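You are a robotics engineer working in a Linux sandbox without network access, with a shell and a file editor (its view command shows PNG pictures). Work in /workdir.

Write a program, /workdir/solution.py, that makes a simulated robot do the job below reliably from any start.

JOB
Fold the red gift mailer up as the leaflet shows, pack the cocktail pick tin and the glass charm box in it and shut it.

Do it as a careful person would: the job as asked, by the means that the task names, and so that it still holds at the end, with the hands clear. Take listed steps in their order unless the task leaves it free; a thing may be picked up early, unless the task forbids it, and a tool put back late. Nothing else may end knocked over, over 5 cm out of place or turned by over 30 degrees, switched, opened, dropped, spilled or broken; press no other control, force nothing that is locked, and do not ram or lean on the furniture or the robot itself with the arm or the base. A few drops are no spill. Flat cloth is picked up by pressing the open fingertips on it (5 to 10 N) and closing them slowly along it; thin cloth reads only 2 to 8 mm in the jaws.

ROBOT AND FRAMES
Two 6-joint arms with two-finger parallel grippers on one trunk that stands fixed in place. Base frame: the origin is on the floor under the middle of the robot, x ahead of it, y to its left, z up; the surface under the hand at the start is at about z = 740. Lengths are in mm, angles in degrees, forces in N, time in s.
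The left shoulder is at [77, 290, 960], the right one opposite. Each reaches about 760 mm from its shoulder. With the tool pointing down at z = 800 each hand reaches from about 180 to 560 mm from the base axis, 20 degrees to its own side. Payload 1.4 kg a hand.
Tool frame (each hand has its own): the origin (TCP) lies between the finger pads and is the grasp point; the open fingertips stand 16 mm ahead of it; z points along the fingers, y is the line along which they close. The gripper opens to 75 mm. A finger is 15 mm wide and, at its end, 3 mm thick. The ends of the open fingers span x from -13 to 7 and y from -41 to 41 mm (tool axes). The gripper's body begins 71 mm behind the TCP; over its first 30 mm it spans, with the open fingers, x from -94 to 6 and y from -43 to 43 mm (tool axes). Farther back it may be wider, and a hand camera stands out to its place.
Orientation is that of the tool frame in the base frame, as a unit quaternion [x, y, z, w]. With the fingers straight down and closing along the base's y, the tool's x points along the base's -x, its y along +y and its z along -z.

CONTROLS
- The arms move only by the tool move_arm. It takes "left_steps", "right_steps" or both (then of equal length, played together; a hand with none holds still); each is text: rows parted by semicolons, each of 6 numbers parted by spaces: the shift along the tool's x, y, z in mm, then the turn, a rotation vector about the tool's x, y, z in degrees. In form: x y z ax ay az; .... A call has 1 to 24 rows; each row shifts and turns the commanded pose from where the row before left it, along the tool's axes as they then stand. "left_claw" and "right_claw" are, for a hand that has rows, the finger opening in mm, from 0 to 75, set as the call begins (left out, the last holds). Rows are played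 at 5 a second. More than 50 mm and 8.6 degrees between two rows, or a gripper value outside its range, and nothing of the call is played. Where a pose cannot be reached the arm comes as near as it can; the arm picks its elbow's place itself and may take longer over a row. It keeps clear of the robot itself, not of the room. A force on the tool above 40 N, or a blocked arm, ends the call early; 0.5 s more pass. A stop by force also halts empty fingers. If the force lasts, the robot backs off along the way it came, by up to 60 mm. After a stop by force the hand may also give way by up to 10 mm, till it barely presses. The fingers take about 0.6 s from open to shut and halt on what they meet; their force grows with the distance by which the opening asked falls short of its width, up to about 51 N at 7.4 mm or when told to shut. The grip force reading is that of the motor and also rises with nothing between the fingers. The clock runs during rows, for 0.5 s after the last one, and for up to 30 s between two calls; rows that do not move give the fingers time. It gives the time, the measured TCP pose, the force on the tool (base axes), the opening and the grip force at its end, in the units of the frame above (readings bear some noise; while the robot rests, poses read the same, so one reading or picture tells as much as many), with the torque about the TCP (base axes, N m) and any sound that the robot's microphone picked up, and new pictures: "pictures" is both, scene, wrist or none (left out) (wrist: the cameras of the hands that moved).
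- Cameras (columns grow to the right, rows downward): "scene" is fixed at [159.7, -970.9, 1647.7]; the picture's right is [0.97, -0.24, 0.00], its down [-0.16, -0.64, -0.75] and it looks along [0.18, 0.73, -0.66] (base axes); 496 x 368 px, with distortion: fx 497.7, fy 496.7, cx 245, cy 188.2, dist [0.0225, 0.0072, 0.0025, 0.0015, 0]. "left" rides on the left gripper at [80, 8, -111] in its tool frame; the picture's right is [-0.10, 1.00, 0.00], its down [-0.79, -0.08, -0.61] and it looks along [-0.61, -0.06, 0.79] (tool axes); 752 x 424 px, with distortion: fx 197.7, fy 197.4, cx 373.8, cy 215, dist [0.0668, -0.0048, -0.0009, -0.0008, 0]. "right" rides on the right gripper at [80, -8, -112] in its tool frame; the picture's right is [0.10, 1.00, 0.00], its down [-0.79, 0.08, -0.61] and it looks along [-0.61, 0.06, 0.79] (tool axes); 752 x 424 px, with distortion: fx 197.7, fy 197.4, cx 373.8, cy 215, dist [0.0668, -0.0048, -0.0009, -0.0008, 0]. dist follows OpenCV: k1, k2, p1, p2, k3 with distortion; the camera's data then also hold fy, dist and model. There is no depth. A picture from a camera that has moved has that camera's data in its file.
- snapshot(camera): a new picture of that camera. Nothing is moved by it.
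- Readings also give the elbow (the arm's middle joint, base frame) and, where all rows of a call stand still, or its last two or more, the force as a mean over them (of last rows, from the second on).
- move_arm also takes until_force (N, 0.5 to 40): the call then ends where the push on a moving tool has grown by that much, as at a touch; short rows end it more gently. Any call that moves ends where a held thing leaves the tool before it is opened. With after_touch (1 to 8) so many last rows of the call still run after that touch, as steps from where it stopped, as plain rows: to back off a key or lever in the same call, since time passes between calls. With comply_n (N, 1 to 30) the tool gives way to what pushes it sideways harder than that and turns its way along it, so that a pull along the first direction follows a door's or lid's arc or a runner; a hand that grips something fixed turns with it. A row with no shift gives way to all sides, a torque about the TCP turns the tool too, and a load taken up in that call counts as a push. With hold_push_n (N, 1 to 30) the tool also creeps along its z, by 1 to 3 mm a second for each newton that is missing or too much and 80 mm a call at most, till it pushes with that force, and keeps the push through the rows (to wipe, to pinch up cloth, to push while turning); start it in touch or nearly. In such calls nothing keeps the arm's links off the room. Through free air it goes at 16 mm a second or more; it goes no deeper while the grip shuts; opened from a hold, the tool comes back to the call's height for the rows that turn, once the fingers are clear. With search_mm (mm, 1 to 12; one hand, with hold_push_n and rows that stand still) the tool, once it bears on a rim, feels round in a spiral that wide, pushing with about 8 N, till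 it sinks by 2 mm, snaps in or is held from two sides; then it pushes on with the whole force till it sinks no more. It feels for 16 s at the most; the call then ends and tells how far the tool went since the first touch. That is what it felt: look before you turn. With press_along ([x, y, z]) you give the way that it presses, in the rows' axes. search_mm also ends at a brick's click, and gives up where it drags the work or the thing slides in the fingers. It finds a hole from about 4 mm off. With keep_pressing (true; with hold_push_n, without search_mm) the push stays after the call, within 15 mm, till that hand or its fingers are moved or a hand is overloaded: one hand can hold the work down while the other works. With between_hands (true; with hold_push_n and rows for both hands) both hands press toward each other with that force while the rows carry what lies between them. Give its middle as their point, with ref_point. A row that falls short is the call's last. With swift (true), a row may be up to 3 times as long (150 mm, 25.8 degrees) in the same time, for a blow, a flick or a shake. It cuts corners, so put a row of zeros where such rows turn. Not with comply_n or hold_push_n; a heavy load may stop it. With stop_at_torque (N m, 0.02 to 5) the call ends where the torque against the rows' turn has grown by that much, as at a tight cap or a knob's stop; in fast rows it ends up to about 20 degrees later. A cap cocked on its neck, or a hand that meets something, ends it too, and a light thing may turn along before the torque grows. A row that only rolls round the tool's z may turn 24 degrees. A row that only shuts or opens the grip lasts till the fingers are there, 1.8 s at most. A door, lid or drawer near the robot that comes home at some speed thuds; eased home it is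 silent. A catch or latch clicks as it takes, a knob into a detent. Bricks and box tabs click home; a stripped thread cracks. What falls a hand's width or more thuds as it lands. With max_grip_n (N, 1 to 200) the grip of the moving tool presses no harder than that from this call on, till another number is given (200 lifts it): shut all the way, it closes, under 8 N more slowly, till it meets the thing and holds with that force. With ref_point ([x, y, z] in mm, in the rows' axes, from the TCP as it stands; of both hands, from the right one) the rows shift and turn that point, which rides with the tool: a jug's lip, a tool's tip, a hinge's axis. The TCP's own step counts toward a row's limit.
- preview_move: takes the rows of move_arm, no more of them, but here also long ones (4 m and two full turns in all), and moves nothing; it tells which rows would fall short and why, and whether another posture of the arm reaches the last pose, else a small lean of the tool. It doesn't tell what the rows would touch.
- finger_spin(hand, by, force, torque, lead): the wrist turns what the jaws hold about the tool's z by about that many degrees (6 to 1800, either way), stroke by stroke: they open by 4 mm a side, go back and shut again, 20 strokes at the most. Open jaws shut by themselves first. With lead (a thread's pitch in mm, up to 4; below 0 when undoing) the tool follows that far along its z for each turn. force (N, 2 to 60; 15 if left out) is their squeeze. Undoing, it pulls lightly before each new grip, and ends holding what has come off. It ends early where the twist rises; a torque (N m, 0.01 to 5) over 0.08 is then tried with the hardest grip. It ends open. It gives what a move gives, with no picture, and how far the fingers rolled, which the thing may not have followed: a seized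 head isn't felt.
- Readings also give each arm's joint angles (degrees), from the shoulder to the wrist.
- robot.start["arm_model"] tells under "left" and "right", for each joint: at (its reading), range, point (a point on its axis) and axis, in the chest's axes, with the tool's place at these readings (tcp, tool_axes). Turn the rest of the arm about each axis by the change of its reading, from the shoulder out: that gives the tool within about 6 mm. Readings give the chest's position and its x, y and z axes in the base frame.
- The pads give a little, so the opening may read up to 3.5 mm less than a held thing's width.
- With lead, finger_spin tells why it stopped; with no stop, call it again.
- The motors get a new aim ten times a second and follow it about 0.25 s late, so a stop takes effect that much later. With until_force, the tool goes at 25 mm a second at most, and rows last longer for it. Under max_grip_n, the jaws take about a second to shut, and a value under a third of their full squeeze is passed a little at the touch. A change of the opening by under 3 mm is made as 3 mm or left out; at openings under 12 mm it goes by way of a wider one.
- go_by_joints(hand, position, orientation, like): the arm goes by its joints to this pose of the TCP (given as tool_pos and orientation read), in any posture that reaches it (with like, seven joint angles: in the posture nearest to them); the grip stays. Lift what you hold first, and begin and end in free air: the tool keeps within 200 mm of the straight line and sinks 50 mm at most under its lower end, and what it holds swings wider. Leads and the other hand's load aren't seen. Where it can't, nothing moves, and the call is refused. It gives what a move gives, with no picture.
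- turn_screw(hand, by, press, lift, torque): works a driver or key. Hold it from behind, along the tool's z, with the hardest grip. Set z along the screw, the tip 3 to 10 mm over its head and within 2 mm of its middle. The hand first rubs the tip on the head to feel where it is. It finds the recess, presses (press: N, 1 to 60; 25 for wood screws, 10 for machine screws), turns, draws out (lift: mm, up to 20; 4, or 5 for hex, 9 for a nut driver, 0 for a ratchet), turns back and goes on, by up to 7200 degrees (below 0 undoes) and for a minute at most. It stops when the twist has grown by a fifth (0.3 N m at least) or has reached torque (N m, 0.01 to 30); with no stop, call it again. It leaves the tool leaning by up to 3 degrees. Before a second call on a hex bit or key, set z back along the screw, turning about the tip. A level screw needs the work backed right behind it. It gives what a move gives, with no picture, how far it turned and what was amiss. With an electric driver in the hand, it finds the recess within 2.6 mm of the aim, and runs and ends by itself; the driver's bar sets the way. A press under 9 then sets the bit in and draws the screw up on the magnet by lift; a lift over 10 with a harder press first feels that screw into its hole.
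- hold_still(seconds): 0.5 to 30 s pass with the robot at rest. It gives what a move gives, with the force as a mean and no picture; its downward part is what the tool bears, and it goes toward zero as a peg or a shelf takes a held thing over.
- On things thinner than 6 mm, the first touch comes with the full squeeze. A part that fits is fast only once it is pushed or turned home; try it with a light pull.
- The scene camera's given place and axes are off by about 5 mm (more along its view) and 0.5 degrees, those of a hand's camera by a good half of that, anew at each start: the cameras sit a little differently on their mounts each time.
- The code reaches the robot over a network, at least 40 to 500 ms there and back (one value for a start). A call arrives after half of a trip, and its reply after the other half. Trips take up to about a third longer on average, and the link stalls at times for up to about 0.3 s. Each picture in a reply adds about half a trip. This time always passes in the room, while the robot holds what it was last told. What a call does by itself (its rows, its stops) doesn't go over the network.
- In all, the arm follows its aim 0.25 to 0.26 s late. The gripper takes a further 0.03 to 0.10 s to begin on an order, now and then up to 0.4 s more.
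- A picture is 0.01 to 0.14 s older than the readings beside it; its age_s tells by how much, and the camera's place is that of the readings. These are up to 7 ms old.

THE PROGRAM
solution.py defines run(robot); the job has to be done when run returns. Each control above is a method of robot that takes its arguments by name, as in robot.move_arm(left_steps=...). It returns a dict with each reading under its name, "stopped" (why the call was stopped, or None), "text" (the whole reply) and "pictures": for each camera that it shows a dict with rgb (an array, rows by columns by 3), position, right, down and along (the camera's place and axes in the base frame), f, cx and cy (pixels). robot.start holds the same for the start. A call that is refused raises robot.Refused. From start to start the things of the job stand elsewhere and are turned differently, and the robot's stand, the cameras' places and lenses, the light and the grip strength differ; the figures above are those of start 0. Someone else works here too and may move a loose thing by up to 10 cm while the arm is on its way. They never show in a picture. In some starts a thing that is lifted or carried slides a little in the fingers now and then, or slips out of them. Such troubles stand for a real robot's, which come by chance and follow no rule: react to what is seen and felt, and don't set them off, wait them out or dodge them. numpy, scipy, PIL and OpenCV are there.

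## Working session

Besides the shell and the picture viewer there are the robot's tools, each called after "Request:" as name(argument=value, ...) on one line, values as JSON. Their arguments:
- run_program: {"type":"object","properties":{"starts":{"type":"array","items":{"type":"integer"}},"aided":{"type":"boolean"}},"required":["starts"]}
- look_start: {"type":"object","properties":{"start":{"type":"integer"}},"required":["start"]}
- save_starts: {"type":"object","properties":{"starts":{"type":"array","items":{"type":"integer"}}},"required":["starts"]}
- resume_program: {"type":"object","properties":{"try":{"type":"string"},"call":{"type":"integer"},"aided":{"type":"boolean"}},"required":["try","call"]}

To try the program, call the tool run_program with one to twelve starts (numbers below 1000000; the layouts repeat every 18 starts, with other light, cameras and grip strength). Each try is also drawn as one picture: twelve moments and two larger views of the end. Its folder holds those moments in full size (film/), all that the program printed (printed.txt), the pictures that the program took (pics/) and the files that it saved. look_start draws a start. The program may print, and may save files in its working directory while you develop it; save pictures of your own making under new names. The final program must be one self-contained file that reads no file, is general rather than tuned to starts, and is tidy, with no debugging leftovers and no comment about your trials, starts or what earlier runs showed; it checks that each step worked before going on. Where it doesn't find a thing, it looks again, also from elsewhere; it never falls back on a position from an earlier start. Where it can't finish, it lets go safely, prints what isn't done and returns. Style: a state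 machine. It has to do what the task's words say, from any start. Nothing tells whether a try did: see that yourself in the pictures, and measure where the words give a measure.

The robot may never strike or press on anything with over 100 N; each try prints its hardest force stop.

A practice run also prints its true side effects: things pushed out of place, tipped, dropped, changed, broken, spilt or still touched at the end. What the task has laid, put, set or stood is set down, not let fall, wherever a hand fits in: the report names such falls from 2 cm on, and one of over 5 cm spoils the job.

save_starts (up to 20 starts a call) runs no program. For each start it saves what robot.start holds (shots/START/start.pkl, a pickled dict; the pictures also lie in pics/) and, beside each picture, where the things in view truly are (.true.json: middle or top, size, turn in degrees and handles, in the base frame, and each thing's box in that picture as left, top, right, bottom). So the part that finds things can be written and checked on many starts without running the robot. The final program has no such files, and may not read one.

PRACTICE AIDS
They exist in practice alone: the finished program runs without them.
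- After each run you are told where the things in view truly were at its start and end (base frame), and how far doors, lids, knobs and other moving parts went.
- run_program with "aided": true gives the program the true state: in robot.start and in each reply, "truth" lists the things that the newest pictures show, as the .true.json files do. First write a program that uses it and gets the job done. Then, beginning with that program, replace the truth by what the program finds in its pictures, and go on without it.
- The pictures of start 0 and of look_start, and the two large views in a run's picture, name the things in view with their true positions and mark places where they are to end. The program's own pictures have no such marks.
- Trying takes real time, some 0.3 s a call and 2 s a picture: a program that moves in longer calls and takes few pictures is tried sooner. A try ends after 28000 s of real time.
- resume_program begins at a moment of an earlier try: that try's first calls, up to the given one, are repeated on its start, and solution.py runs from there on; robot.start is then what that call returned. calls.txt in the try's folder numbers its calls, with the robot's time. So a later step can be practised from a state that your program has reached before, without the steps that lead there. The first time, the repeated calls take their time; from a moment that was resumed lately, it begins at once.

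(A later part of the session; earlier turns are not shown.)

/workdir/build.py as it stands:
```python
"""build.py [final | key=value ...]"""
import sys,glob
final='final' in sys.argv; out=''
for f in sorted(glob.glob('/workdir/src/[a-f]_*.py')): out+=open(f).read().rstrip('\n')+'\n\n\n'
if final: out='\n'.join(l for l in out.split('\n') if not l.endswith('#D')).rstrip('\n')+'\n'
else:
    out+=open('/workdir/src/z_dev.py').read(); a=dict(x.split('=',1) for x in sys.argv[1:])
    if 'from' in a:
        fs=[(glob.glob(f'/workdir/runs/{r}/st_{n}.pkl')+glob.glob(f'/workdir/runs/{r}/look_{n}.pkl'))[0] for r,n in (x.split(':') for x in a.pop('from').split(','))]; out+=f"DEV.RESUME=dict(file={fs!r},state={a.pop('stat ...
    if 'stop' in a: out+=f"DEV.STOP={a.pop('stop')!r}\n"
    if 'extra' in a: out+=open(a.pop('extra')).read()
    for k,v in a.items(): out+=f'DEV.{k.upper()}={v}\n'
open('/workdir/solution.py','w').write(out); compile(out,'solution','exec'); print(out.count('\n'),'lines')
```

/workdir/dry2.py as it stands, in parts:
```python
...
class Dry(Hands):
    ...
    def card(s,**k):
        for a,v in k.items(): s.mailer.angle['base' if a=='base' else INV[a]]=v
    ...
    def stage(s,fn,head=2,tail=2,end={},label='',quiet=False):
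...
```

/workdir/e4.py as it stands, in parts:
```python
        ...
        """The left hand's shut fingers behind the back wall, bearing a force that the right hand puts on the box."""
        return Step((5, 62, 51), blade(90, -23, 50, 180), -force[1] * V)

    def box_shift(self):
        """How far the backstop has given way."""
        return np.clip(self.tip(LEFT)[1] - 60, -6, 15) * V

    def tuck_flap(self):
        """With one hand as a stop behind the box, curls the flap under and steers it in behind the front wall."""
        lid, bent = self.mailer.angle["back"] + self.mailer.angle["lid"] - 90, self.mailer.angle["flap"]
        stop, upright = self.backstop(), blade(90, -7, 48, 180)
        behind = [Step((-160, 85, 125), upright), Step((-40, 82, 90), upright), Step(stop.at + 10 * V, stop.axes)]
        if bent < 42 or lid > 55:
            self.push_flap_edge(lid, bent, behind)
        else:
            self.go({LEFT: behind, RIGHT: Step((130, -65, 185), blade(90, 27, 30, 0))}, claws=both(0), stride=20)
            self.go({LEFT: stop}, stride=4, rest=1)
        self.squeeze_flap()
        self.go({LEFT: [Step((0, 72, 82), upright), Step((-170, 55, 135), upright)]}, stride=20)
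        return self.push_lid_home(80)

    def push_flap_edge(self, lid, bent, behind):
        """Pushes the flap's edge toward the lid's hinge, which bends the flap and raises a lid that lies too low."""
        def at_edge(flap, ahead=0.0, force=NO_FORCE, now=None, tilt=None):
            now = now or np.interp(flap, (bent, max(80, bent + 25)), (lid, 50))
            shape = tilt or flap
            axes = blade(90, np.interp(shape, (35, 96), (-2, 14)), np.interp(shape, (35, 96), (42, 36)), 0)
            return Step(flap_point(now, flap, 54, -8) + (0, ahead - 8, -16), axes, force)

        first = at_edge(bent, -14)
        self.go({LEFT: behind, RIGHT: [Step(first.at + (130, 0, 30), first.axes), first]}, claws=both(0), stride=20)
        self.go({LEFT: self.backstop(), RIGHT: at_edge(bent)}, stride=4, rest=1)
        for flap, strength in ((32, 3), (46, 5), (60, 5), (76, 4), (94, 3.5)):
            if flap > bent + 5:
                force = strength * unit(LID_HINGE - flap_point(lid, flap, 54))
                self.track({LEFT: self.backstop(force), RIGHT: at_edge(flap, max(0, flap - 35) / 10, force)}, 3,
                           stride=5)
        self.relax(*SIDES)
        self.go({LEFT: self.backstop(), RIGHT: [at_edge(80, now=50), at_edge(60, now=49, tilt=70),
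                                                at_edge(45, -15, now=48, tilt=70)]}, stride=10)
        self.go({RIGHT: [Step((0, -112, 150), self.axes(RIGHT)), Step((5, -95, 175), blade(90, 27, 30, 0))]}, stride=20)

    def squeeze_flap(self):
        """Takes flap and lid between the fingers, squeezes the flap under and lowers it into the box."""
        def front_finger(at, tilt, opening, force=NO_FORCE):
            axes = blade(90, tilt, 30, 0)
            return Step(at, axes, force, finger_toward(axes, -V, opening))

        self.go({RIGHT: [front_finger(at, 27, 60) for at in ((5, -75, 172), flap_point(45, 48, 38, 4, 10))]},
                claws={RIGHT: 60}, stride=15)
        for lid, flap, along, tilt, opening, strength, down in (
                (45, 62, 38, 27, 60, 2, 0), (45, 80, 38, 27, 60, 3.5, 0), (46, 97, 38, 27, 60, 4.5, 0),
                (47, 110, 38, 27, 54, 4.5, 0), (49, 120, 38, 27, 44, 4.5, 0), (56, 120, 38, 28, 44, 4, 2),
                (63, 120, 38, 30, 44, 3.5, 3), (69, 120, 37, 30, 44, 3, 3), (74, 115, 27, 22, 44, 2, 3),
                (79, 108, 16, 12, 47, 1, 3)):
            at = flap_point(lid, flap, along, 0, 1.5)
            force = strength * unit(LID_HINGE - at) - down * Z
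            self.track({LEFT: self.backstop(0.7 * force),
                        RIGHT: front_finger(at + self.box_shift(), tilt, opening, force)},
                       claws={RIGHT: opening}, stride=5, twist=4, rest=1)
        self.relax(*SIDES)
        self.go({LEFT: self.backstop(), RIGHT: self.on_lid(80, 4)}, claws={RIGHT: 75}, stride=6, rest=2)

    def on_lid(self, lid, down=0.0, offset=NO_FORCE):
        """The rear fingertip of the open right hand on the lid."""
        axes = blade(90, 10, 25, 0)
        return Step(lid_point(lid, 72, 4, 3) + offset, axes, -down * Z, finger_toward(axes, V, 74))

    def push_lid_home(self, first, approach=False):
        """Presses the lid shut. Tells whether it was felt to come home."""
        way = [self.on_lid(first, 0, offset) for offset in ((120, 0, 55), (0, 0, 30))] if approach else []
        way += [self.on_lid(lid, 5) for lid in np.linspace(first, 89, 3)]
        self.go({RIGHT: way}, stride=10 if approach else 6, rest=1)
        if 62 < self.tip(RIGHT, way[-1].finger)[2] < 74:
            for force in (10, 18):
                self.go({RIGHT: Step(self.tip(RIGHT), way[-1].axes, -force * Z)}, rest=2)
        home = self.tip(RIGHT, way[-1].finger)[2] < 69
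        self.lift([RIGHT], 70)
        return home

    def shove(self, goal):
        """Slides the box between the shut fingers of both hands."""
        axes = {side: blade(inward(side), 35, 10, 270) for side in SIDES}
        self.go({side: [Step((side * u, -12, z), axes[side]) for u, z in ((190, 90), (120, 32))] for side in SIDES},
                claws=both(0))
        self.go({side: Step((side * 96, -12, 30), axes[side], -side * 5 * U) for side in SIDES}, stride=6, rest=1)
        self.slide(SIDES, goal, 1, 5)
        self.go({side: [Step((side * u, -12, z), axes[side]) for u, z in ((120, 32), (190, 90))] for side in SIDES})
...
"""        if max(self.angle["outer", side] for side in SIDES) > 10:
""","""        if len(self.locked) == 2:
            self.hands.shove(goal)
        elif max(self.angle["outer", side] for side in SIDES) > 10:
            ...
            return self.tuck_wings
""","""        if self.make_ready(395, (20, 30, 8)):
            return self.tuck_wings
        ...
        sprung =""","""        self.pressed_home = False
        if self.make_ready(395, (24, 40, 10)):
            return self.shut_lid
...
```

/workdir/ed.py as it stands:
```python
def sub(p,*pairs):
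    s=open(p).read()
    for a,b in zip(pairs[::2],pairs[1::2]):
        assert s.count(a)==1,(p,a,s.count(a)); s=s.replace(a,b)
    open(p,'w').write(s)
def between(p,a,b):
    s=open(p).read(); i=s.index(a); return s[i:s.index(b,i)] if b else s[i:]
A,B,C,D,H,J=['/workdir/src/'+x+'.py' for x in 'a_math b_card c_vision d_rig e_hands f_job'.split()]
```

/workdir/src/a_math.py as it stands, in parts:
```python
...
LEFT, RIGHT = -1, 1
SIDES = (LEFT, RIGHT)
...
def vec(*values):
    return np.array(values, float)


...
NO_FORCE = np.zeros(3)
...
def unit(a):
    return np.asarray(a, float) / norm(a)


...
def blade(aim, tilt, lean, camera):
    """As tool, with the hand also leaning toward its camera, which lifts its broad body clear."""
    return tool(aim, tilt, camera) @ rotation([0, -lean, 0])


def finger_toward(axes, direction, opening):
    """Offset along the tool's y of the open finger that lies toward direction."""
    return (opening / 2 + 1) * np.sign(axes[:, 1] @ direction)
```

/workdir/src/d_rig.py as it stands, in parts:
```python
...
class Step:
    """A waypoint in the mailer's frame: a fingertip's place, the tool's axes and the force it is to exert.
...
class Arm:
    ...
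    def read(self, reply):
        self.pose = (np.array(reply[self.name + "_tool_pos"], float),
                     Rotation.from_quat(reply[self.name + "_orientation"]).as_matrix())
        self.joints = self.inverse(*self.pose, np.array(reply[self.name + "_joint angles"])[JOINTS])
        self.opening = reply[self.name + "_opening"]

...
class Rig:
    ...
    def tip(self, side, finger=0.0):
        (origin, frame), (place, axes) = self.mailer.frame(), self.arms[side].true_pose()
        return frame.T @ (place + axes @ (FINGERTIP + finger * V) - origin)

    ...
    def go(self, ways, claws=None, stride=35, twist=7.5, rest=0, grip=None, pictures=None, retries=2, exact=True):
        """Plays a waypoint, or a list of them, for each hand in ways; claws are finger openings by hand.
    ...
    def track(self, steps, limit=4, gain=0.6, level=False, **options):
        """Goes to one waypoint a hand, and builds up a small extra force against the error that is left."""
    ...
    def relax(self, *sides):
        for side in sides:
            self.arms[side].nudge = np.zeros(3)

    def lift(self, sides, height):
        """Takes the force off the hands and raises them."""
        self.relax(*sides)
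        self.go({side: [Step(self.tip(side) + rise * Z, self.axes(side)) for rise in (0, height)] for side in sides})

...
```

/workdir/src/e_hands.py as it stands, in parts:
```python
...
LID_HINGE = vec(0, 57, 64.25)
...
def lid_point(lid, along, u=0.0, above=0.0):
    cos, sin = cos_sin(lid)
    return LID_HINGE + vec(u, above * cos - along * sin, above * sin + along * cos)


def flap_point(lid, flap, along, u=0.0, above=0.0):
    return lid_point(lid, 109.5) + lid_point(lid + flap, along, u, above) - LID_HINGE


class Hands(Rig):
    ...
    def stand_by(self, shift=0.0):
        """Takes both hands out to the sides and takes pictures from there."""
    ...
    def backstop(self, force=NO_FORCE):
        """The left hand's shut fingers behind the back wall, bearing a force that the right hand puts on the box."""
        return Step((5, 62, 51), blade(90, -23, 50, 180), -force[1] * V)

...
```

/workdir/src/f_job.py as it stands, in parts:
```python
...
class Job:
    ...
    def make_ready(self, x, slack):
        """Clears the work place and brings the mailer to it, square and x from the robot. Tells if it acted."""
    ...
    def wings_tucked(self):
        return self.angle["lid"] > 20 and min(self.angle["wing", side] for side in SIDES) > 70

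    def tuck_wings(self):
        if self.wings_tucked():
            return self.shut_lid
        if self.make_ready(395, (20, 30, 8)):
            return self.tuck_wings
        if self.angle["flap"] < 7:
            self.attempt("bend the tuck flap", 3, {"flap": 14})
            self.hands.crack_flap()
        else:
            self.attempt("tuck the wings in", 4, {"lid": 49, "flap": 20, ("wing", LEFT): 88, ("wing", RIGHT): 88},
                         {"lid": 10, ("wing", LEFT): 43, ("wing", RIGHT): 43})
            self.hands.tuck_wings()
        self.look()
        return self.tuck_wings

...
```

```bash
cd /workdir && cat > e5.py <<'EOF'
from ed import *
sub(H,"blade(90, -23, 50, 180)","blade(90, -17, 50, 180)")
sub(J,"        if len(self.locked) == 2:\n            self.hands.shove(goal)","        if self.wings_tucked():\n            self.hands.shove(goal)",
"make_ready(395, (20, 30, 8))","make_ready(400, (22, 30, 6))","make_ready(395, (24, 40, 10))","make_ready(395, (30, 35, 7))")
EOF
python3 e5.py; cat > t36.py <<'EOF'
exec(open('dry2.py').read())
for pl in ((395,0,-90),(425,35,-97),(365,-35,-83),(365,35,-97)):
    d=Dry(); m=d.mailer; m.place=vec(*pl); d.card(fw=90,bw=89,lfe=90,lbe=90,rfe=90,rbe=90,low=90,row=90,lwt=90,rwt=90,liw=90,riw=90,l=50,tf=19,llw=88,rlw=88); d.stand_by()
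    print('=======',pl)
    d.stage(d.tuck_flap,1,1,dict(l=90,tf=90))
    d.card(l=68,tf=42); d.stage(d.tuck_flap,1,1,dict(l=90,tf=90),label='retry outside')
EOF
python3 t36.py | cut -c1-120 | head -70
```

```text
======= (395, 0, -90)
## push_flap_edge:640<tuck_flap:623
  12/26 squeeze_flap:667<tuck_flap:627 apart=20@3/3
  13/26 squeeze_flap:667<tuck_flap:627 apart=17@2/2
  14/26 squeeze_flap:667<tuck_flap:627 apart=17@2/2
  15/26 squeeze_flap:667<tuck_flap:627 apart=17@0/3
  25/26 lift:327<push_lid_home:687 rF:l=1@0/10
## retry outside
  10/24 squeeze_flap:667<tuck_flap:627 apart=20@3/3
  11/24 squeeze_flap:667<tuck_flap:627 apart=17@2/2
  12/24 squeeze_flap:667<tuck_flap:627 apart=17@2/2
  13/24 squeeze_flap:667<tuck_flap:627 apart=17@0/3
  23/24 lift:327<push_lid_home:687 rF:l=1@0/10
======= (425, 35, -97)
## push_flap_edge:640<tuck_flap:623
  0/26 push_flap_edge:640<tuck_flap:623 lJ4=-10@10/20
  13/26 squeeze_flap:667<tuck_flap:627 apart=18@2/2
  14/26 squeeze_flap:667<tuck_flap:627 apart=19@2/2
  15/26 squeeze_flap:667<tuck_flap:627 apart=19@0/3
  21/26 tuck_flap:628 lJ4=-1@11/11
  25/26 lift:327<push_lid_home:687 rF:l=1@0/10
  26/26 stand_by:35 lJ4=-1@0/10
## retry outside
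  0/24 push_flap_edge:640<tuck_flap:623 lJ4=-10@10/20
  11/24 squeeze_flap:667<tuck_flap:627 apart=18@2/2
  12/24 squeeze_flap:667<tuck_flap:627 apart=19@2/2
  13/24 squeeze_flap:667<tuck_flap:627 apart=19@0/3
  19/24 tuck_flap:628 lJ4=-1@11/11
  23/24 lift:327<push_lid_home:687 rF:l=1@0/10
  24/24 stand_by:35 lJ4=-1@0/10
======= (365, -35, -83)
## push_flap_edge:640<tuck_flap:623
  12/26 squeeze_flap:667<tuck_flap:627 apart=19@3/3
  13/26 squeeze_flap:667<tuck_flap:627 apart=14@2/2
  14/26 squeeze_flap:667<tuck_flap:627 apart=16@2/2
  15/26 squeeze_flap:667<tuck_flap:627 apart=16@0/3
  25/26 lift:327<push_lid_home:687 rF:l=1@0/10
## retry outside
  10/24 squeeze_flap:667<tuck_flap:627 apart=19@3/3
  11/24 squeeze_flap:667<tuck_flap:627 apart=14@2/2
  12/24 squeeze_flap:667<tuck_flap:627 apart=16@2/2
  13/24 squeeze_flap:667<tuck_flap:627 apart=16@0/3
  23/24 lift:327<push_lid_home:687 rF:l=1@0/10
======= (365, 35, -97)
## push_flap_edge:640<tuck_flap:623
  0/26 push_flap_edge:640<tuck_flap:623 lJ4=11@10/20
  13/26 squeeze_flap:667<tuck_flap:627 apart=19@2/2
  21/26 tuck_flap:628 lJ4=12@11/11
  25/26 lift:327<push_lid_home:687 rF:l=1@0/10
  26/26 stand_by:35 lJ4=12@0/10
## retry outside
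  0/24 push_flap_edge:640<tuck_flap:623 lJ4=11@10/20
  11/24 squeeze_flap:667<tuck_flap:627 apart=19@2/2
  19/24 tuck_flap:628 lJ4=12@11/11
  23/24 lift:327<push_lid_home:687 rF:l=1@0/10
  24/24 stand_by:35 lJ4=12@0/10
```

```bash
cd /workdir && cat > e6.py <<'EOF'
from ed import *
sub(H,"blade(90, -17, 50, 180)","blade(90, -19, 52, 180)",
"""        stop, upright = self.backstop(), blade(90, -7, 48, 180)
        behind = [Step((-160, 85, 125), upright), Step((-40, 82, 90), upright), Step(stop.at + 10 * V, stop.axes)]
""","""        stop, upright = self.backstop(), blade(90, -7, 48, 180)
        aside = Step((-170, 60, 135), blade(90, 0, 40, 180))
        behind = [aside, Step((-40, 80, 92), upright), Step(stop.at + 10 * V, stop.axes)]
""","[Step((0, 72, 82), upright), Step((-170, 55, 135), upright)]","[Step((0, 72, 82), upright), aside]",
"axes = blade(90, tilt, 30, 0)\n            return Step(at, axes, force, finger_toward(axes, -V, opening))","axes = blade(90, tilt, 32, 0)\n            return Step(at, axes, force, finger_toward(axes, -V, opening))",
"make_ready(395, (30, 35, 7))" if 0 else "Step((130, -65, 185), blade(90, 27, 30, 0))","Step((130, -65, 185), blade(90, 27, 32, 0))","Step((5, -95, 175), blade(90, 27, 30, 0))","Step((5, -95, 175), blade(90, 27, 32, 0))")
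sub(J,"make_ready(395, (30, 35, 7))","make_ready(395, (28, 35, 6))")
EOF
python3 e6.py; python3 t36.py | cut -c1-120 | grep -v "lift:" | head -70; python3 build.py from=088_start33:401,088_start44:447,088_start34:433,088_start35:437,088_start43:408,088_start33:428,088_start44:498
```

```text
======= (395, 0, -90)
## push_flap_edge:641<tuck_flap:624
## retry outside
======= (425, 35, -97)
## push_flap_edge:641<tuck_flap:624
  0/26 push_flap_edge:641<tuck_flap:624 lJ4=11@22/22
  1/26 push_flap_edge:642<tuck_flap:624 lJ4=11@0/4
## retry outside
  0/24 push_flap_edge:641<tuck_flap:624 lJ4=11@22/22
  1/24 push_flap_edge:642<tuck_flap:624 lJ4=11@0/4
  2/24 push_flap_edge:646<tuck_flap:624 lJ4=12@2/3
  3/24 push_flap_edge:646<tuck_flap:624 lJ4=12@0/3
======= (365, -35, -83)
## push_flap_edge:641<tuck_flap:624
  13/26 squeeze_flap:668<tuck_flap:628 apart=18@2/2
  14/26 squeeze_flap:668<tuck_flap:628 apart=19@2/2
  15/26 squeeze_flap:668<tuck_flap:628 apart=19@0/3
## retry outside
  11/24 squeeze_flap:668<tuck_flap:628 apart=18@2/2
  12/24 squeeze_flap:668<tuck_flap:628 apart=19@2/2
  13/24 squeeze_flap:668<tuck_flap:628 apart=19@0/3
======= (365, 35, -97)
## push_flap_edge:641<tuck_flap:624
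## retry outside
2007 lines
```

Request:
resume_program(try="088_start33", call=401, aided=true)

```text
start 33: the program ran to its end; ended at 1004 s after 31 calls; force stops 0; side effects: none; picture: runs/089_start33/film.png
truly, at the start (base frame, mm): red gift mailer middle [293.0, 103.0, 741.0], turned -89.0 degrees; cocktail pick tin middle [357.0, 416.0, 749.0], turned -106.0 degrees; red gift mailer inside top [297.0, 103.0, 743.0], turned -89.0 degrees; glass charm box middle [399.0, -287.0, 750.0], turned 176.0 degrees; red gift mailer left wall top middle [289.0, 263.0, 741.0], turned to 0.0 degrees (shut 90.0, open 0.0); red gift mailer left inner wall middle [289.0, 297.0, 741.0], turned to 0.0 degrees (shut 90.0, open 0.0); red gift mailer left outer wall middle [290.0, 228.0, 741.0], turned to -0.0 degrees (shut 90.0, open 0.0); red gift mailer left front ear middle [204.0, 216.0, 741.0], turned to -0.0 degrees (shut 90.0, open 0.0); red gift mailer left back ear middle [377.0, 220.0, 741.0], turned to 0.0 degrees (shut 90.0, open 0.0); red gift mailer left lid wing middle [465.0, 212.0, 741.0], turned to 0.0 degrees (shut 90.0, open 0.0); red gift mailer front wall middle [205.0, 101.0, 741.0], turned to 0.0 degrees (shut 90.0, open 0.0); red gift mailer back wall middle [381.0, 105.0, 741.0], turned to -0.0 degrees (shut 90.0, open 0.0); red gift mailer lid middle [467.0, 107.0, 741.0], turned to -0.0 degrees (shut 90.0, open 0.0); red gift mailer right outer wall middle [296.0, -22.0, 741.0], turned to -0.0 degrees (shut 90.0, open 0.0); red gift mailer right front ear middle [209.0, -14.0, 741.0], turned to -0.0 degrees (shut 90.0, open 0.0); red gift mailer right back ear middle [382.0, -10.0, 741.0], turned to 0.0 degrees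 (shut 90.0, open 0.0)
truly, at the end (base frame, mm): red gift mailer left wall top middle [381.0, 90.0, 805.0], turned to 80.6 degrees (shut 90.0, open 0.0); red gift mailer right wall top middle [369.0, -90.0, 805.0], turned to 81.4 degrees (shut 90.0, open 0.0); red gift mailer left outer wall middle [381.0, 93.0, 773.0], turned to 89.6 degrees (shut 90.0, open 0.0); red gift mailer left inner wall middle [381.0, 86.0, 775.0], turned to 98.7 degrees (shut 90.0, open 0.0); red gift mailer right outer wall middle [369.0, -94.0, 773.0], turned to 89.6 degrees (shut 90.0, open 0.0); red gift mailer right inner wall middle [369.0, -86.0, 775.0], turned to 97.8 degrees (shut 90.0, open 0.0); red gift mailer right lid wing middle [371.0, -83.0, 779.0], turned to 89.0 degrees (shut 90.0, open 0.0); red gift mailer lid middle [376.0, 0.0, 802.0], turned to 91.5 degrees (shut 90.0, open 0.0); red gift mailer front wall middle [318.0, 4.0, 773.0], turned to 89.4 degrees (shut 90.0, open 0.0); mailer leaflet middle [690.0, 54.0, 873.0], turned -86.0 degrees
truly, parts that move: red gift mailer left wall top turns from 90 (shut) to 0 (open) degrees: 0 at the start, -0.4 to 99.4 on the way, 80.6 at the end; red gift mailer left inner wall turns from 90 (shut) to 0 (open) degrees: 0 at the start, 0 to 104.5 on the way, 98.7 at the end; red gift mailer left outer wall turns from 90 (shut) to 0 (open) degrees: -0 at the start, -1.2 to 90.4 on the way, 89.6 at the end; red gift mailer left front ear turns from 90 (shut) to 0 (open) degrees: -0 at the start, -11.4 to 149.3 on the way, 89.5 at the end; red gift mailer left back ear turns from 90 (shut) to 0 (open) degrees: 0 at the start, -19 to 150.5 on the way, 89.5 at the end; red gift mailer left lid wing turns from 90 (shut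) to 0 (open) degrees: 0 at the start, -0.9 to 89 on the way, 89 at the end; red gift mailer front wall turns from 90 (shut) to 0 (open) degrees: 0 at the start, 0 to 140.4 on the way, 89.4 at the end; red gift mailer back wall turns from 90 (shut) to 0 (open) degrees: -0 at the start, -0 to 144.6 on the way, 90.7 at the end
The mailer is folded, packed and shut.
```

```bash
cd /workdir && cut -c1-170 runs/089_start33/out.txt
```

```text
resumed 401 936.0 936.0
=== 401 shut_lid t=936 real=0 [400.4   0.8 -88.6] fw=89 bw=91 l=48 tf=20 lfe=90 lbe=90 low=90 lwt=81 liw=99 llw=88 rfe=90 rbe=90 row=90 rwt=81 riw=98 rlw=88
402 push_flap_edge:1527 L(5 72 55)e(0 0 4)o0 R(-10 -100 138)e(-2 0 1)o0 fw=89 l=48 tf=20 low=90 lwt=81 liw=99 llw=88 row=90 rwt=81 riw=98 rlw=88 M(7 -14 y-1)
403 push_flap_edge:1528 L(5 61 50)e(0 -1 -1)o0 R(-8 -87 138)e(0 -1 1)o0 M(8 -12 y-1)
404 push_flap_edge:1532 L(6 60 50)e(1 -2 -1)o0 R(-7 -90 127)e(1 -1 1)o0 tf=31 M(8 -12 y0)
405 push_flap_edge:1532 L(6 59 50)e(1 -3 -1)o0 R(-6 -90 111)e(2 -2 -2)o0 tf=47 M(8 -12 y0)
406 push_flap_edge:1532 L(6 60 50)e(1 -2 -1)o0 R(-6 -81 100)e(2 3 0)o0 tf=65 M(8 -12 y-1 t1)
407 push_flap_edge:1532 L(6 60 50)e(1 -2 -1)o0 R(-7 -70 88)e(1 4 1)o0 l=46 tf=82 M(7 -13 y-1 t2)
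408 push_flap_edge:1532 L(5 60 50)e(0 -2 -1)o0 R(-9 -59 77)e(-1 2 2)o0 tf=98 M(6 -13 y-2 t1)
409 push_flap_edge:1535 L(7 63 51)e(2 1 0)o0 R(-9 -99 121)e(-1 2 3)o0 tf=49 M(6 -11 y-2)
410 push_flap_edge:1537 R(3 -94 179)e(-2 1 4)o0 M(6 -11 y-2)
411 squeeze_flap:1545 R(5 -28 167)e(1 3 3)o60 M(6 -11 y-2)
412 squeeze_flap:1554 L(8 58 51)e(3 -4 0)o0 R(2 -22 149)e(2 5 3)o60 tf=62 M(5 -14 y-2)
413 squeeze_flap:1554 L(8 58 52)e(3 -4 1)o0 R(2 -21 140)e(2 6 5)o60 tf=78 M(5 -14 y-2)
414 squeeze_flap:1554 L(8 58 51)e(3 -4 0)o0 R(2 -20 126)e(2 -1 1)o60 l=50 tf=93 M(4 -14 y-2)
415 squeeze_flap:1554 L(7 60 51)e(2 -2 0)o0 R(-1 -20 115)e(-1 -4 -2)o55 l=54 tf=104 M(4 -12 y-3)
416 squeeze_flap:1554 L(5 64 50)e(0 2 -1)o0 R(-3 -18 109)e(-3 -4 0)o44 tf=113 M(1 -7 y-3)
417 squeeze_flap:1554 L(4 65 50)e(-1 3 -1)o0 R(-2 -16 94)e(-2 -3 -4)o44 l=58 tf=120 M(1 -6 y-2)
418 squeeze_flap:1554 L(4 65 50)e(-1 3 -1)o0 R(-1 -16 86)e(-1 0 -1)o44 M(1 -6 y-2)
419 squeeze_flap:1554 L(4 65 50)e(-1 3 -1)o0 R(-1 -14 81)e(-1 2 3)o44 l=62 tf=126 M(1 -6 y-2)
420 squeeze_flap:1554 L(4 65 51)e(-1 3 0)o0 R(-1 -12 82)e(-1 7 6)o44 M(1 -6 y-2)
421 squeeze_flap:1554 L(4 65 51)e(-1 3 0)o0 R(-2 -13 83)e(-2 8 9)o48 tf=121 M(1 -6 y-2)
422 squeeze_flap:1558 L(7 63 53)e(2 1 2)o0 R(1 -38 79)e(-3 13 6)o75 tf=104 M(0 -22 y-4)
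423 tuck_flap:1515 L(-171 61 135)e(-1 1 0)o0 M(0 -25 y-5)
424 push_lid_home:1569 R(1 -43 67)e(-3 10 5)o75 l=76 tf=100 M(0 -25 y-5)
425 lift:815<push_lid_home:1574 R(1 -36 141)e(0 7 4)o75 M(0 -25 y-5)
426 stand_by:921 L(-245 -23 151)e(0 1 1)o75 R(249 -33 150)e(4 3 0)o75 M(0 -25 y-5)
  LOOK True est fw=92 bw=90 l=77 tf=102 err [11.5  7.3  0.7]  
=== 426 shut_lid t=982 real=91 [386.5   7.3 -93.3] fw=89 bw=91 l=76 tf=100 lfe=90 lbe=90 low=90 lwt=81 liw=99 llw=89 rfe=90 rbe=90 row=90 rwt=81 riw=98 rlw=89
427 push_lid_home:1569 R(29 -49 115)e(25 3 53)o75 M(8 -11 y-1)
428 push_lid_home:1569 R(10 -59 56)e(6 -6 -6)o75 l=92 tf=88 M(8 -11 y-1)
429 push_lid_home:1572 R(10 -58 56)e(0 1 -1)o75 M(8 -11 y-1)
430 push_lid_home:1572 R(11 -57 56)e(1 1 0)o75 M(8 -11 y-1)
431 lift:815<push_lid_home:1574 R(12 -54 129)e(2 3 3)o75 M(8 -11 y-1)
432 stand_by:921 L(-240 -44 151)e(0 -1 1)o75 R(253 -13 149)e(3 2 -1)o75
  LOOK True [385.8   7.4 -93.3] fw=91 bw=87 l=91 tf=82 lfe=88 lbe=88 low=90 lwt=80 liw=99 llw=88 rfe=88 rbe=88 row=90 rwt=80 riw=99 rlw=88
=== 432 shut_lid t=1003 real=115 [385.8   7.4 -93.3] fw=89 bw=91 l=92 tf=88 lfe=90 lbe=90 low=90 lwt=81 liw=99 llw=89 rfe=90 rbe=90 row=90 rwt=81 riw=98 rlw=89
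```

Request:
resume_program(try="088_start44", call=447, aided=true)

```text
start 44: the program ran to its end; ended at 1211 s after 36 calls; force stops 0; side effects: none; picture: runs/090_start44/film.png
truly, at the start (base frame, mm): red gift mailer middle [391.0, 191.0, 741.0], turned -121.0 degrees; cocktail pick tin middle [486.0, 500.0, 749.0], turned -88.0 degrees; red gift mailer inside top [394.0, 189.0, 743.0], turned -121.0 degrees; glass charm box middle [456.0, -222.0, 750.0], turned 85.0 degrees; red gift mailer front wall middle [315.0, 237.0, 741.0], turned to 0.0 degrees (shut 90.0, open 0.0); red gift mailer left front ear middle [375.0, 335.0, 741.0], turned to -0.0 degrees (shut 90.0, open 0.0); red gift mailer right front ear middle [257.0, 137.0, 741.0], turned to -0.0 degrees (shut 90.0, open 0.0); red gift mailer left outer wall middle [455.0, 299.0, 741.0], turned to -0.0 degrees (shut 90.0, open 0.0); red gift mailer right outer wall middle [326.0, 84.0, 741.0], turned to -0.0 degrees (shut 90.0, open 0.0); red gift mailer left wall top middle [473.0, 329.0, 741.0], turned to 0.0 degrees (shut 90.0, open 0.0); red gift mailer back wall middle [466.0, 146.0, 741.0], turned to -0.0 degrees (shut 90.0, open 0.0); red gift mailer right wall top middle [308.0, 54.0, 741.0], turned to 0.0 degrees (shut 90.0, open 0.0); red gift mailer left inner wall middle [490.0, 358.0, 741.0], turned to 0.0 degrees (shut 90.0, open 0.0); red gift mailer left back ear middle [524.0, 245.0, 741.0], turned to 0.0 degrees (shut 90.0, open 0.0); red gift mailer right inner wall middle [291.0, 25.0, 741.0], turned to 0.0 degrees (shut 90.0, open 0.0); red gift mailer right back ear middle [406.0, 48.0, 741.0], turned to 0.0 degrees (shut 90.0, open 0.0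)
truly, at the end (base frame, mm): red gift mailer left wall top middle [389.0, 93.0, 805.0], turned to 81.5 degrees (shut 90.0, open 0.0); red gift mailer right wall top middle [392.0, -88.0, 805.0], turned to 82.3 degrees (shut 90.0, open 0.0); red gift mailer left outer wall middle [389.0, 96.0, 773.0], turned to 89.6 degrees (shut 90.0, open 0.0); red gift mailer right outer wall middle [392.0, -91.0, 773.0], turned to 89.6 degrees (shut 90.0, open 0.0); red gift mailer left inner wall middle [389.0, 89.0, 775.0], turned to 97.8 degrees (shut 90.0, open 0.0); red gift mailer left lid wing middle [391.0, 85.0, 779.0], turned to 89.0 degrees (shut 90.0, open 0.0); red gift mailer right inner wall middle [392.0, -84.0, 774.0], turned to 97.0 degrees (shut 90.0, open 0.0); red gift mailer lid middle [391.0, 3.0, 802.0], turned to 91.5 degrees (shut 90.0, open 0.0); red gift mailer front wall middle [334.0, 2.0, 773.0], turned to 89.5 degrees (shut 90.0, open 0.0); mailer leaflet middle [799.0, 170.0, 873.0], turned -95.0 degrees
truly, parts that move: red gift mailer front wall turns from 90 (shut) to 0 (open) degrees: 0 at the start, 0 to 141.7 on the way, 89.5 at the end; red gift mailer left front ear turns from 90 (shut) to 0 (open) degrees: -0 at the start, -14.1 to 149.1 on the way, 89.5 at the end; red gift mailer right front ear turns from 90 (shut) to 0 (open) degrees: -0 at the start, -14.1 to 148.7 on the way, 89.5 at the end; red gift mailer left outer wall turns from 90 (shut) to 0 (open) degrees: -0 at the start, -1.1 to 90.4 on the way, 89.6 at the end; red gift mailer right outer wall turns from 90 (shut) to 0 (open) degrees: -0 at the start, -0 to 90.4 on the way, 89.6 at the end; red gift mailer left wall top turns from 90 (shut) to 0 (open) degrees: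 0 at the start, -0.3 to 99.3 on the way, 81.5 at the end; red gift mailer back wall turns from 90 (shut) to 0 (open) degrees: -0 at the start, -0 to 143.1 on the way, 90.6 at the end; red gift mailer right wall top turns from 90 (shut) to 0 (open) degrees: 0 at the start, -0.4 to 99 on the way, 82.3 at the end
The mailer is folded, packed and shut.
```

```bash
cd /workdir && cut -c1-150 runs/090_start44/out.txt | tail -n +11
```

```text
456 push_flap_edge:1537 R(6 -94 178)e(1 1 3)o0 M(-1 -1 y0)
457 squeeze_flap:1545 R(7 -31 165)e(3 1 1)o60 M(-1 -1 y0)
458 squeeze_flap:1554 L(7 60 50)e(2 -2 -1)o0 R(3 -26 150)e(3 3 4)o60 tf=55 M(-1 -2 y0)
459 squeeze_flap:1554 L(7 60 50)e(2 -2 -1)o0 R(4 -21 138)e(4 4 3)o60 tf=78 M(-1 -2 y0)
460 squeeze_flap:1554 L(6 60 51)e(1 -2 0)o0 R(3 -18 126)e(3 0 1)o60 l=49 tf=95 M(-2 -2 y0)
461 squeeze_flap:1554 L(6 61 50)e(1 -1 -1)o0 R(1 -16 116)e(1 -1 -2)o54 l=52 tf=110 M(-4 -1 y-1)
462 squeeze_flap:1554 L(5 62 50)e(0 0 -1)o0 R(-2 -14 110)e(-2 -1 0)o45 tf=121 M(-6 1 y-2)
463 squeeze_flap:1554 L(5 63 51)e(0 1 0)o0 R(-2 -16 95)e(-2 0 -3)o45 M(-6 1 y-1)
464 squeeze_flap:1554 L(5 63 51)e(0 1 0)o0 R(-2 -15 90)e(-2 3 2)o44 l=56 tf=125 M(-6 1 y-1)
465 squeeze_flap:1554 L(6 63 51)e(1 1 0)o0 R(-2 -15 85)e(-2 3 7)o44 l=59 M(-6 1 y-1)
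466 squeeze_flap:1554 L(5 63 51)e(0 1 0)o0 R(-3 -13 85)e(-3 9 9)o44 M(-6 1 y-1)
467 squeeze_flap:1554 L(5 63 51)e(0 1 0)o0 R(-4 -16 83)e(-4 7 8)o45 l=66 M(-6 1 y-1)
468 squeeze_flap:1558 L(6 62 51)e(1 0 0)o0 R(1 -41 80)e(-3 9 7)o75 tf=104 M(-4 -15 y-6)
469 tuck_flap:1515 L(-171 60 133)e(-1 0 -2)o0 M(-4 -16 y-6)
470 push_lid_home:1569 R(1 -48 67)e(-3 4 6)o75 l=79 tf=99 M(-4 -16 y-6)
471 lift:815<push_lid_home:1574 R(-1 -39 143)e(-3 10 6)o75 M(-4 -16 y-6)
472 stand_by:921 L(-248 -31 149)e(-1 3 -1)o75 R(244 -28 150)e(1 5 0)o75 M(-4 -16 y-6)
  LOOK True est fw=91 bw=91 l=81 tf=102 err [ 4.8 -2.  -0.8] tf=102/98 
=== 472 shut_lid t=1177 real=90 [391.8  -4.  -96.8] fw=90 bw=91 l=80 tf=98 lfe=90 lbe=90 low=90 lwt=82 liw=98 llw=89 rfe=90 rbe=90 row=90 rwt=82 riw=9
473 shove:1580 L(-117 -12 30)e(3 0 -2)o0 R(122 -12 35)e(2 0 3)o0 M(-1 -5 y1)
474 shove:1582 L(-96 -17 31)e(0 -5 1)o0 R(94 -4 39)e(-2 8 9)o0 M(-1 -4 y1)
475 slide:983<shove:1583 L(-96 -17 29)e(0 0 -1)o0 R(95 -1 43)e(0 3 4)o0 M(-1 -3 y1 t1)
476 shove:1584 L(-195 -12 90)e(-5 0 0)o0 R(193 -7 97)e(3 5 7)o0 M(-3 -4 y1)
477 stand_by:921 L(-250 -28 152)e(-5 2 2)o75 R(248 -24 154)e(3 6 4)o75 M(-3 -4 y1)
  LOOK True est fw=90 bw=91 l=81 tf=102 err [ 5.7 -0.9 -0.3] tf=102/98 
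=== 477 shut_lid t=1191 real=107 [396.7   2.1 -89.3] fw=90 bw=91 l=80 tf=98 lfe=90 lbe=90 low=90 lwt=82 liw=98 llw=89 rfe=90 rbe=90 row=90 rwt=82 riw=
478 push_lid_home:1569 R(21 -50 110)e(17 2 48)o75 M(-1 -6 y0)
479 push_lid_home:1569 R(12 -61 58)e(8 -9 -4)o75 l=92 tf=88 M(-1 -6 y0)
480 push_lid_home:1572 R(12 -60 57)e(0 1 0)o75 M(-1 -6 y0)
481 push_lid_home:1572 R(13 -59 57)e(1 1 0)o75 M(-1 -6 y0)
482 lift:815<push_lid_home:1574 R(11 -52 134)e(-1 8 7)o75 M(-1 -6 y0)
483 stand_by:921 L(-248 -26 149)e(-4 1 -1)o75 R(248 -28 150)e(3 5 0)o75
  LOOK True [396.4   2.  -89.2] fw=90 bw=92 l=86 tf=88 lfe=88 lbe=88 low=90 lwt=80 liw=99 llw=88 rfe=88 rbe=88 row=90 rwt=80 riw=99 rlw=88
=== 483 shut_lid t=1210 real=130 [396.4   2.  -89.2] fw=90 bw=91 l=92 tf=88 lfe=90 lbe=90 low=90 lwt=82 liw=98 llw=89 rfe=90 rbe=90 row=90 rwt=82 riw=
```

```bash
cd /workdir && cat > e7.py <<'EOF'
from ed import *
old=between(H,"    def squeeze_flap(self):","    def shove(")
new='''    def squeeze_flap(self):
        """Takes flap and lid between the fingers, squeezes the flap under and lowers it into the box."""
        axes = blade(90, 27, 32, 0)
        self.go({RIGHT: [Step(at, axes, finger=finger_toward(axes, -V, 60))
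                         for at in ((5, -75, 172), flap_point(45, 48, 38, 4, 10))]}, claws={RIGHT: 60}, stride=15)
        for lid, flap, opening, strength in ((45, 62, 60, 2), (45, 80, 60, 3.5), (46, 97, 56, 4.5), (47, 110, 46, 4.5),
                                             (49, 118, 36, 3.5)):
            at = flap_point(lid, flap, 38, 0, 1.5)
            force = strength * unit(LID_HINGE - at)
            self.track({LEFT: self.backstop(0.7 * force),
                        RIGHT: Step(at + self.box_shift(), axes, force, finger_toward(axes, -V, opening))},
                       claws={RIGHT: opening}, stride=5, rest=1)
        for lid, tilt, opening in ((56, 31, 36), (63, 35, 36), (69, 36, 36), (72, 25, 42), (75, 14, 50), (78, 9, 62),
                                   (81, 10, 75)):
            step = self.on_lid(lid, 5, self.box_shift(), tilt, opening)
            self.track({LEFT: self.backstop(V), RIGHT: Step(step.at, step.axes, step.force + 1.5 * V, step.finger)},
                       claws={RIGHT: opening}, stride=5, twist=4, rest=1)
        self.relax(*SIDES)

    def on_lid(self, lid, down=0.0, offset=NO_FORCE, tilt=10, opening=75):
        """The right hand's rear fingertip on the lid."""
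        axes = blade(90, tilt, np.interp(opening, (42, 75), (32, 25)), 0)
        return Step(lid_point(lid, 74, 2, 1) + offset, axes, -down * Z, finger_toward(axes, V, opening))

    def push_lid_home(self, first, approach=False):
        """Presses the lid shut. Tells whether it was felt to come home."""
        way = [self.on_lid(first, 0, offset) for offset in ((120, 0, 55), (0, 0, 30))] if approach else []
        way += [self.on_lid(lid, 5) for lid in np.linspace(first, 88, 3)]
        self.go({RIGHT: way}, stride=10 if approach else 6, rest=1)
        for force, height in ((10, 82), (18, 74)):
            if 60 < self.tip(RIGHT, way[-1].finger)[2] < height:
                self.go({RIGHT: Step(self.tip(RIGHT), way[-1].axes, -force * Z)}, rest=2)
        home = self.tip(RIGHT, way[-1].finger)[2] < 69
        self.lift([RIGHT], 70)
        return home

'''
sub(H,old,new,"self.push_lid_home(80)","self.push_lid_home(82)")
EOF
python3 e7.py; python3 t36.py | cut -c1-120 | grep -v "lift:" | head -70; python3 build.py from=088_start33:401,088_start44:447,088_start34:433,088_start35:437,088_start43:408,088_start33:428,088_start44:498
```

```text
======= (395, 0, -90)
## push_flap_edge:641<tuck_flap:624
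## retry outside
======= (425, 35, -97)
## push_flap_edge:641<tuck_flap:624
  0/27 push_flap_edge:641<tuck_flap:624 lJ4=11@22/22
  1/27 push_flap_edge:642<tuck_flap:624 lJ4=11@0/4
## retry outside
  0/25 push_flap_edge:641<tuck_flap:624 lJ4=11@22/22
  1/25 push_flap_edge:642<tuck_flap:624 lJ4=11@0/4
  2/25 push_flap_edge:646<tuck_flap:624 lJ4=12@2/3
  3/25 push_flap_edge:646<tuck_flap:624 lJ4=12@0/3
======= (365, -35, -83)
## push_flap_edge:641<tuck_flap:624
## retry outside
======= (365, 35, -97)
## push_flap_edge:641<tuck_flap:624
## retry outside
2005 lines
```

Request:
resume_program(try="088_start33", call=401, aided=true)

```text
start 33: the program ran to its end; ended at 990 s after 28 calls; force stops 0; side effects: none; picture: runs/091_start33/film.png
truly, at the start (base frame, mm): red gift mailer middle [293.0, 103.0, 741.0], turned -89.0 degrees; cocktail pick tin middle [357.0, 416.0, 749.0], turned -106.0 degrees; red gift mailer inside top [297.0, 103.0, 743.0], turned -89.0 degrees; glass charm box middle [399.0, -287.0, 750.0], turned 176.0 degrees; red gift mailer left wall top middle [289.0, 263.0, 741.0], turned to 0.0 degrees (shut 90.0, open 0.0); red gift mailer left inner wall middle [289.0, 297.0, 741.0], turned to 0.0 degrees (shut 90.0, open 0.0); red gift mailer left outer wall middle [290.0, 228.0, 741.0], turned to -0.0 degrees (shut 90.0, open 0.0); red gift mailer left front ear middle [204.0, 216.0, 741.0], turned to -0.0 degrees (shut 90.0, open 0.0); red gift mailer left back ear middle [377.0, 220.0, 741.0], turned to 0.0 degrees (shut 90.0, open 0.0); red gift mailer left lid wing middle [465.0, 212.0, 741.0], turned to 0.0 degrees (shut 90.0, open 0.0); red gift mailer front wall middle [205.0, 101.0, 741.0], turned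 to 0.0 degrees (shut 90.0, open 0.0); red gift mailer back wall middle [381.0, 105.0, 741.0], turned to -0.0 degrees (shut 90.0, open 0.0); red gift mailer lid middle [467.0, 107.0, 741.0], turned to -0.0 degrees (shut 90.0, open 0.0); red gift mailer right outer wall middle [296.0, -22.0, 741.0], turned to -0.0 degrees (shut 90.0, open 0.0); red gift mailer right front ear middle [209.0, -14.0, 741.0], turned to -0.0 degrees (shut 90.0, open 0.0); red gift mailer right back ear middle [382.0, -10.0, 741.0], turned to 0.0 degrees (shut 90.0, open 0.0)
truly, at the end (base frame, mm): red gift mailer left wall top middle [378.0, 80.0, 805.0], turned to 80.6 degrees (shut 90.0, open 0.0); red gift mailer right wall top middle [397.0, -100.0, 805.0], turned to 81.4 degrees (shut 90.0, open 0.0); red gift mailer left outer wall middle [378.0, 83.0, 773.0], turned to 89.6 degrees (shut 90.0, open 0.0); red gift mailer right outer wall middle [397.0, -103.0, 773.0], turned to 89.6 degrees (shut 90.0, open 0.0); red gift mailer left inner wall middle [379.0, 76.0, 775.0], turned to 98.7 degrees (shut 90.0, open 0.0); red gift mailer right inner wall middle [397.0, -96.0, 775.0], turned to 97.8 degrees (shut 90.0, open 0.0); red gift mailer right lid wing middle [397.0, -92.0, 779.0], turned to 89.0 degrees (shut 90.0, open 0.0); red gift mailer lid middle [388.0, -10.0, 802.0], turned to 91.5 degrees (shut 90.0, open 0.0); red gift mailer front wall middle [331.0, -16.0, 773.0], turned to 89.3 degrees (shut 90.0, open 0.0); red gift mailer tuck flap middle [334.0, -16.0, 772.0], turned to 88.1 degrees (shut 90.0, open 0.0); mailer leaflet middle [690.0, 54.0, 873.0], turned -86.0 degrees
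truly, parts that move: red gift mailer left wall top turns from 90 (shut) to 0 (open) degrees: 0 at the start, 0 to 80.6 on the way, 80.6 at the end; red gift mailer left inner wall turns from 90 (shut) to 0 (open) degrees: 0 at the start, 0 to 98.7 on the way, 98.7 at the end; red gift mailer left outer wall turns from 90 (shut) to 0 (open) degrees: -0 at the start, -0 to 89.6 on the way, 89.6 at the end; red gift mailer left front ear turns from 90 (shut) to 0 (open) degrees: -0 at the start, -0 to -0 on the way, -0 at the end; red gift mailer left back ear turns from 90 (shut) to 0 (open) degrees: 0 at the start, 0 to 0 on the way, 0 at the end; red gift mailer left lid wing turns from 90 (shut) to 0 (open) degrees: 0 at the start, 0 to 89 on the way, 89 at the end; red gift mailer front wall turns from 90 (shut) to 0 (open) degrees: 0 at the start, 0 to 89.6 on the way, 89.3 at the end; red gift mailer back wall turns from 90 (shut) to 0 (open) degrees: -0 at the start, -0 to -0 on the way, -0 at the end
The mailer is folded, packed and shut.
```

Request:
resume_program(try="088_start44", call=447, aided=true)

```text
start 44: the program ran to its end; ended at 1185 s after 28 calls; force stops 0; side effects: none; picture: runs/092_start44/film.png
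truly, at the start (base frame, mm): red gift mailer middle [391.0, 191.0, 741.0], turned -121.0 degrees; cocktail pick tin middle [486.0, 500.0, 749.0], turned -88.0 degrees; red gift mailer inside top [394.0, 189.0, 743.0], turned -121.0 degrees; glass charm box middle [456.0, -222.0, 750.0], turned 85.0 degrees; red gift mailer front wall middle [315.0, 237.0, 741.0], turned to 0.0 degrees (shut 90.0, open 0.0); red gift mailer left front ear middle [375.0, 335.0, 741.0], turned to -0.0 degrees (shut 90.0, open 0.0); red gift mailer right front ear middle [257.0, 137.0, 741.0], turned to -0.0 degrees (shut 90.0, open 0.0); red gift mailer left outer wall middle [455.0, 299.0, 741.0], turned to -0.0 degrees (shut 90.0, open 0.0); red gift mailer right outer wall middle [326.0, 84.0, 741.0], turned to -0.0 degrees (shut 90.0, open 0.0); red gift mailer left wall top middle [473.0, 329.0, 741.0], turned to 0.0 degrees (shut 90.0, open 0.0); red gift mailer back wall middle [466.0, 146.0, 741.0], turned to -0.0 degrees (shut 90.0, open 0.0); red gift mailer right wall top middle [308.0, 54.0, 741.0], turned to 0.0 degrees (shut 90.0, open 0.0); red gift mailer left inner wall middle [490.0, 358.0, 741.0], turned to 0.0 degrees (shut 90.0, open 0.0); red gift mailer left back ear middle [524.0, 245.0, 741.0], turned to 0.0 degrees (shut 90.0, open 0.0); red gift mailer right inner wall middle [291.0, 25.0, 741.0], turned to 0.0 degrees (shut 90.0, open 0.0); red gift mailer right back ear middle [406.0, 48.0, 741.0], turned to 0.0 degrees (shut 90.0, open 0.0)
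truly, at the end (base frame, mm): red gift mailer left wall top middle [390.0, 86.0, 805.0], turned to 81.5 degrees (shut 90.0, open 0.0); red gift mailer right wall top middle [397.0, -95.0, 805.0], turned to 82.3 degrees (shut 90.0, open 0.0); red gift mailer left outer wall middle [390.0, 89.0, 773.0], turned to 89.6 degrees (shut 90.0, open 0.0); red gift mailer right outer wall middle [397.0, -98.0, 773.0], turned to 89.6 degrees (shut 90.0, open 0.0); red gift mailer left inner wall middle [390.0, 82.0, 775.0], turned to 97.8 degrees (shut 90.0, open 0.0); red gift mailer left lid wing middle [392.0, 78.0, 779.0], turned to 89.0 degrees (shut 90.0, open 0.0); red gift mailer right inner wall middle [397.0, -91.0, 774.0], turned to 97.0 degrees (shut 90.0, open 0.0); red gift mailer lid middle [394.0, -5.0, 802.0], turned to 91.5 degrees (shut 90.0, open 0.0); red gift mailer front wall middle [337.0, -7.0, 773.0], turned to 89.3 degrees (shut 90.0, open 0.0); mailer leaflet middle [799.0, 170.0, 873.0], turned -95.0 degrees
truly, parts that move: red gift mailer front wall turns from 90 (shut) to 0 (open) degrees: 0 at the start, 0 to 89.5 on the way, 89.3 at the end; red gift mailer left front ear turns from 90 (shut) to 0 (open) degrees: -0 at the start, -0 to -0 on the way, -0 at the end; red gift mailer right front ear turns from 90 (shut) to 0 (open) degrees: -0 at the start, -0 to -0 on the way, -0 at the end; red gift mailer left outer wall turns from 90 (shut) to 0 (open) degrees: -0 at the start, -0 to 89.6 on the way, 89.6 at the end; red gift mailer right outer wall turns from 90 (shut) to 0 (open) degrees: -0 at the start, -0 to 89.6 on the way, 89.6 at the end; red gift mailer left wall top turns from 90 (shut) to 0 (open) degrees: 0 at the start, 0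 to 81.5 on the way, 81.5 at the end; red gift mailer back wall turns from 90 (shut) to 0 (open) degrees: -0 at the start, -0 to -0 on the way, -0 at the end; red gift mailer right wall top turns from 90 (shut) to 0 (open) degrees: 0 at the start, 0 to 82.3 on the way, 82.3 at the end
The mailer is folded, packed and shut.
```

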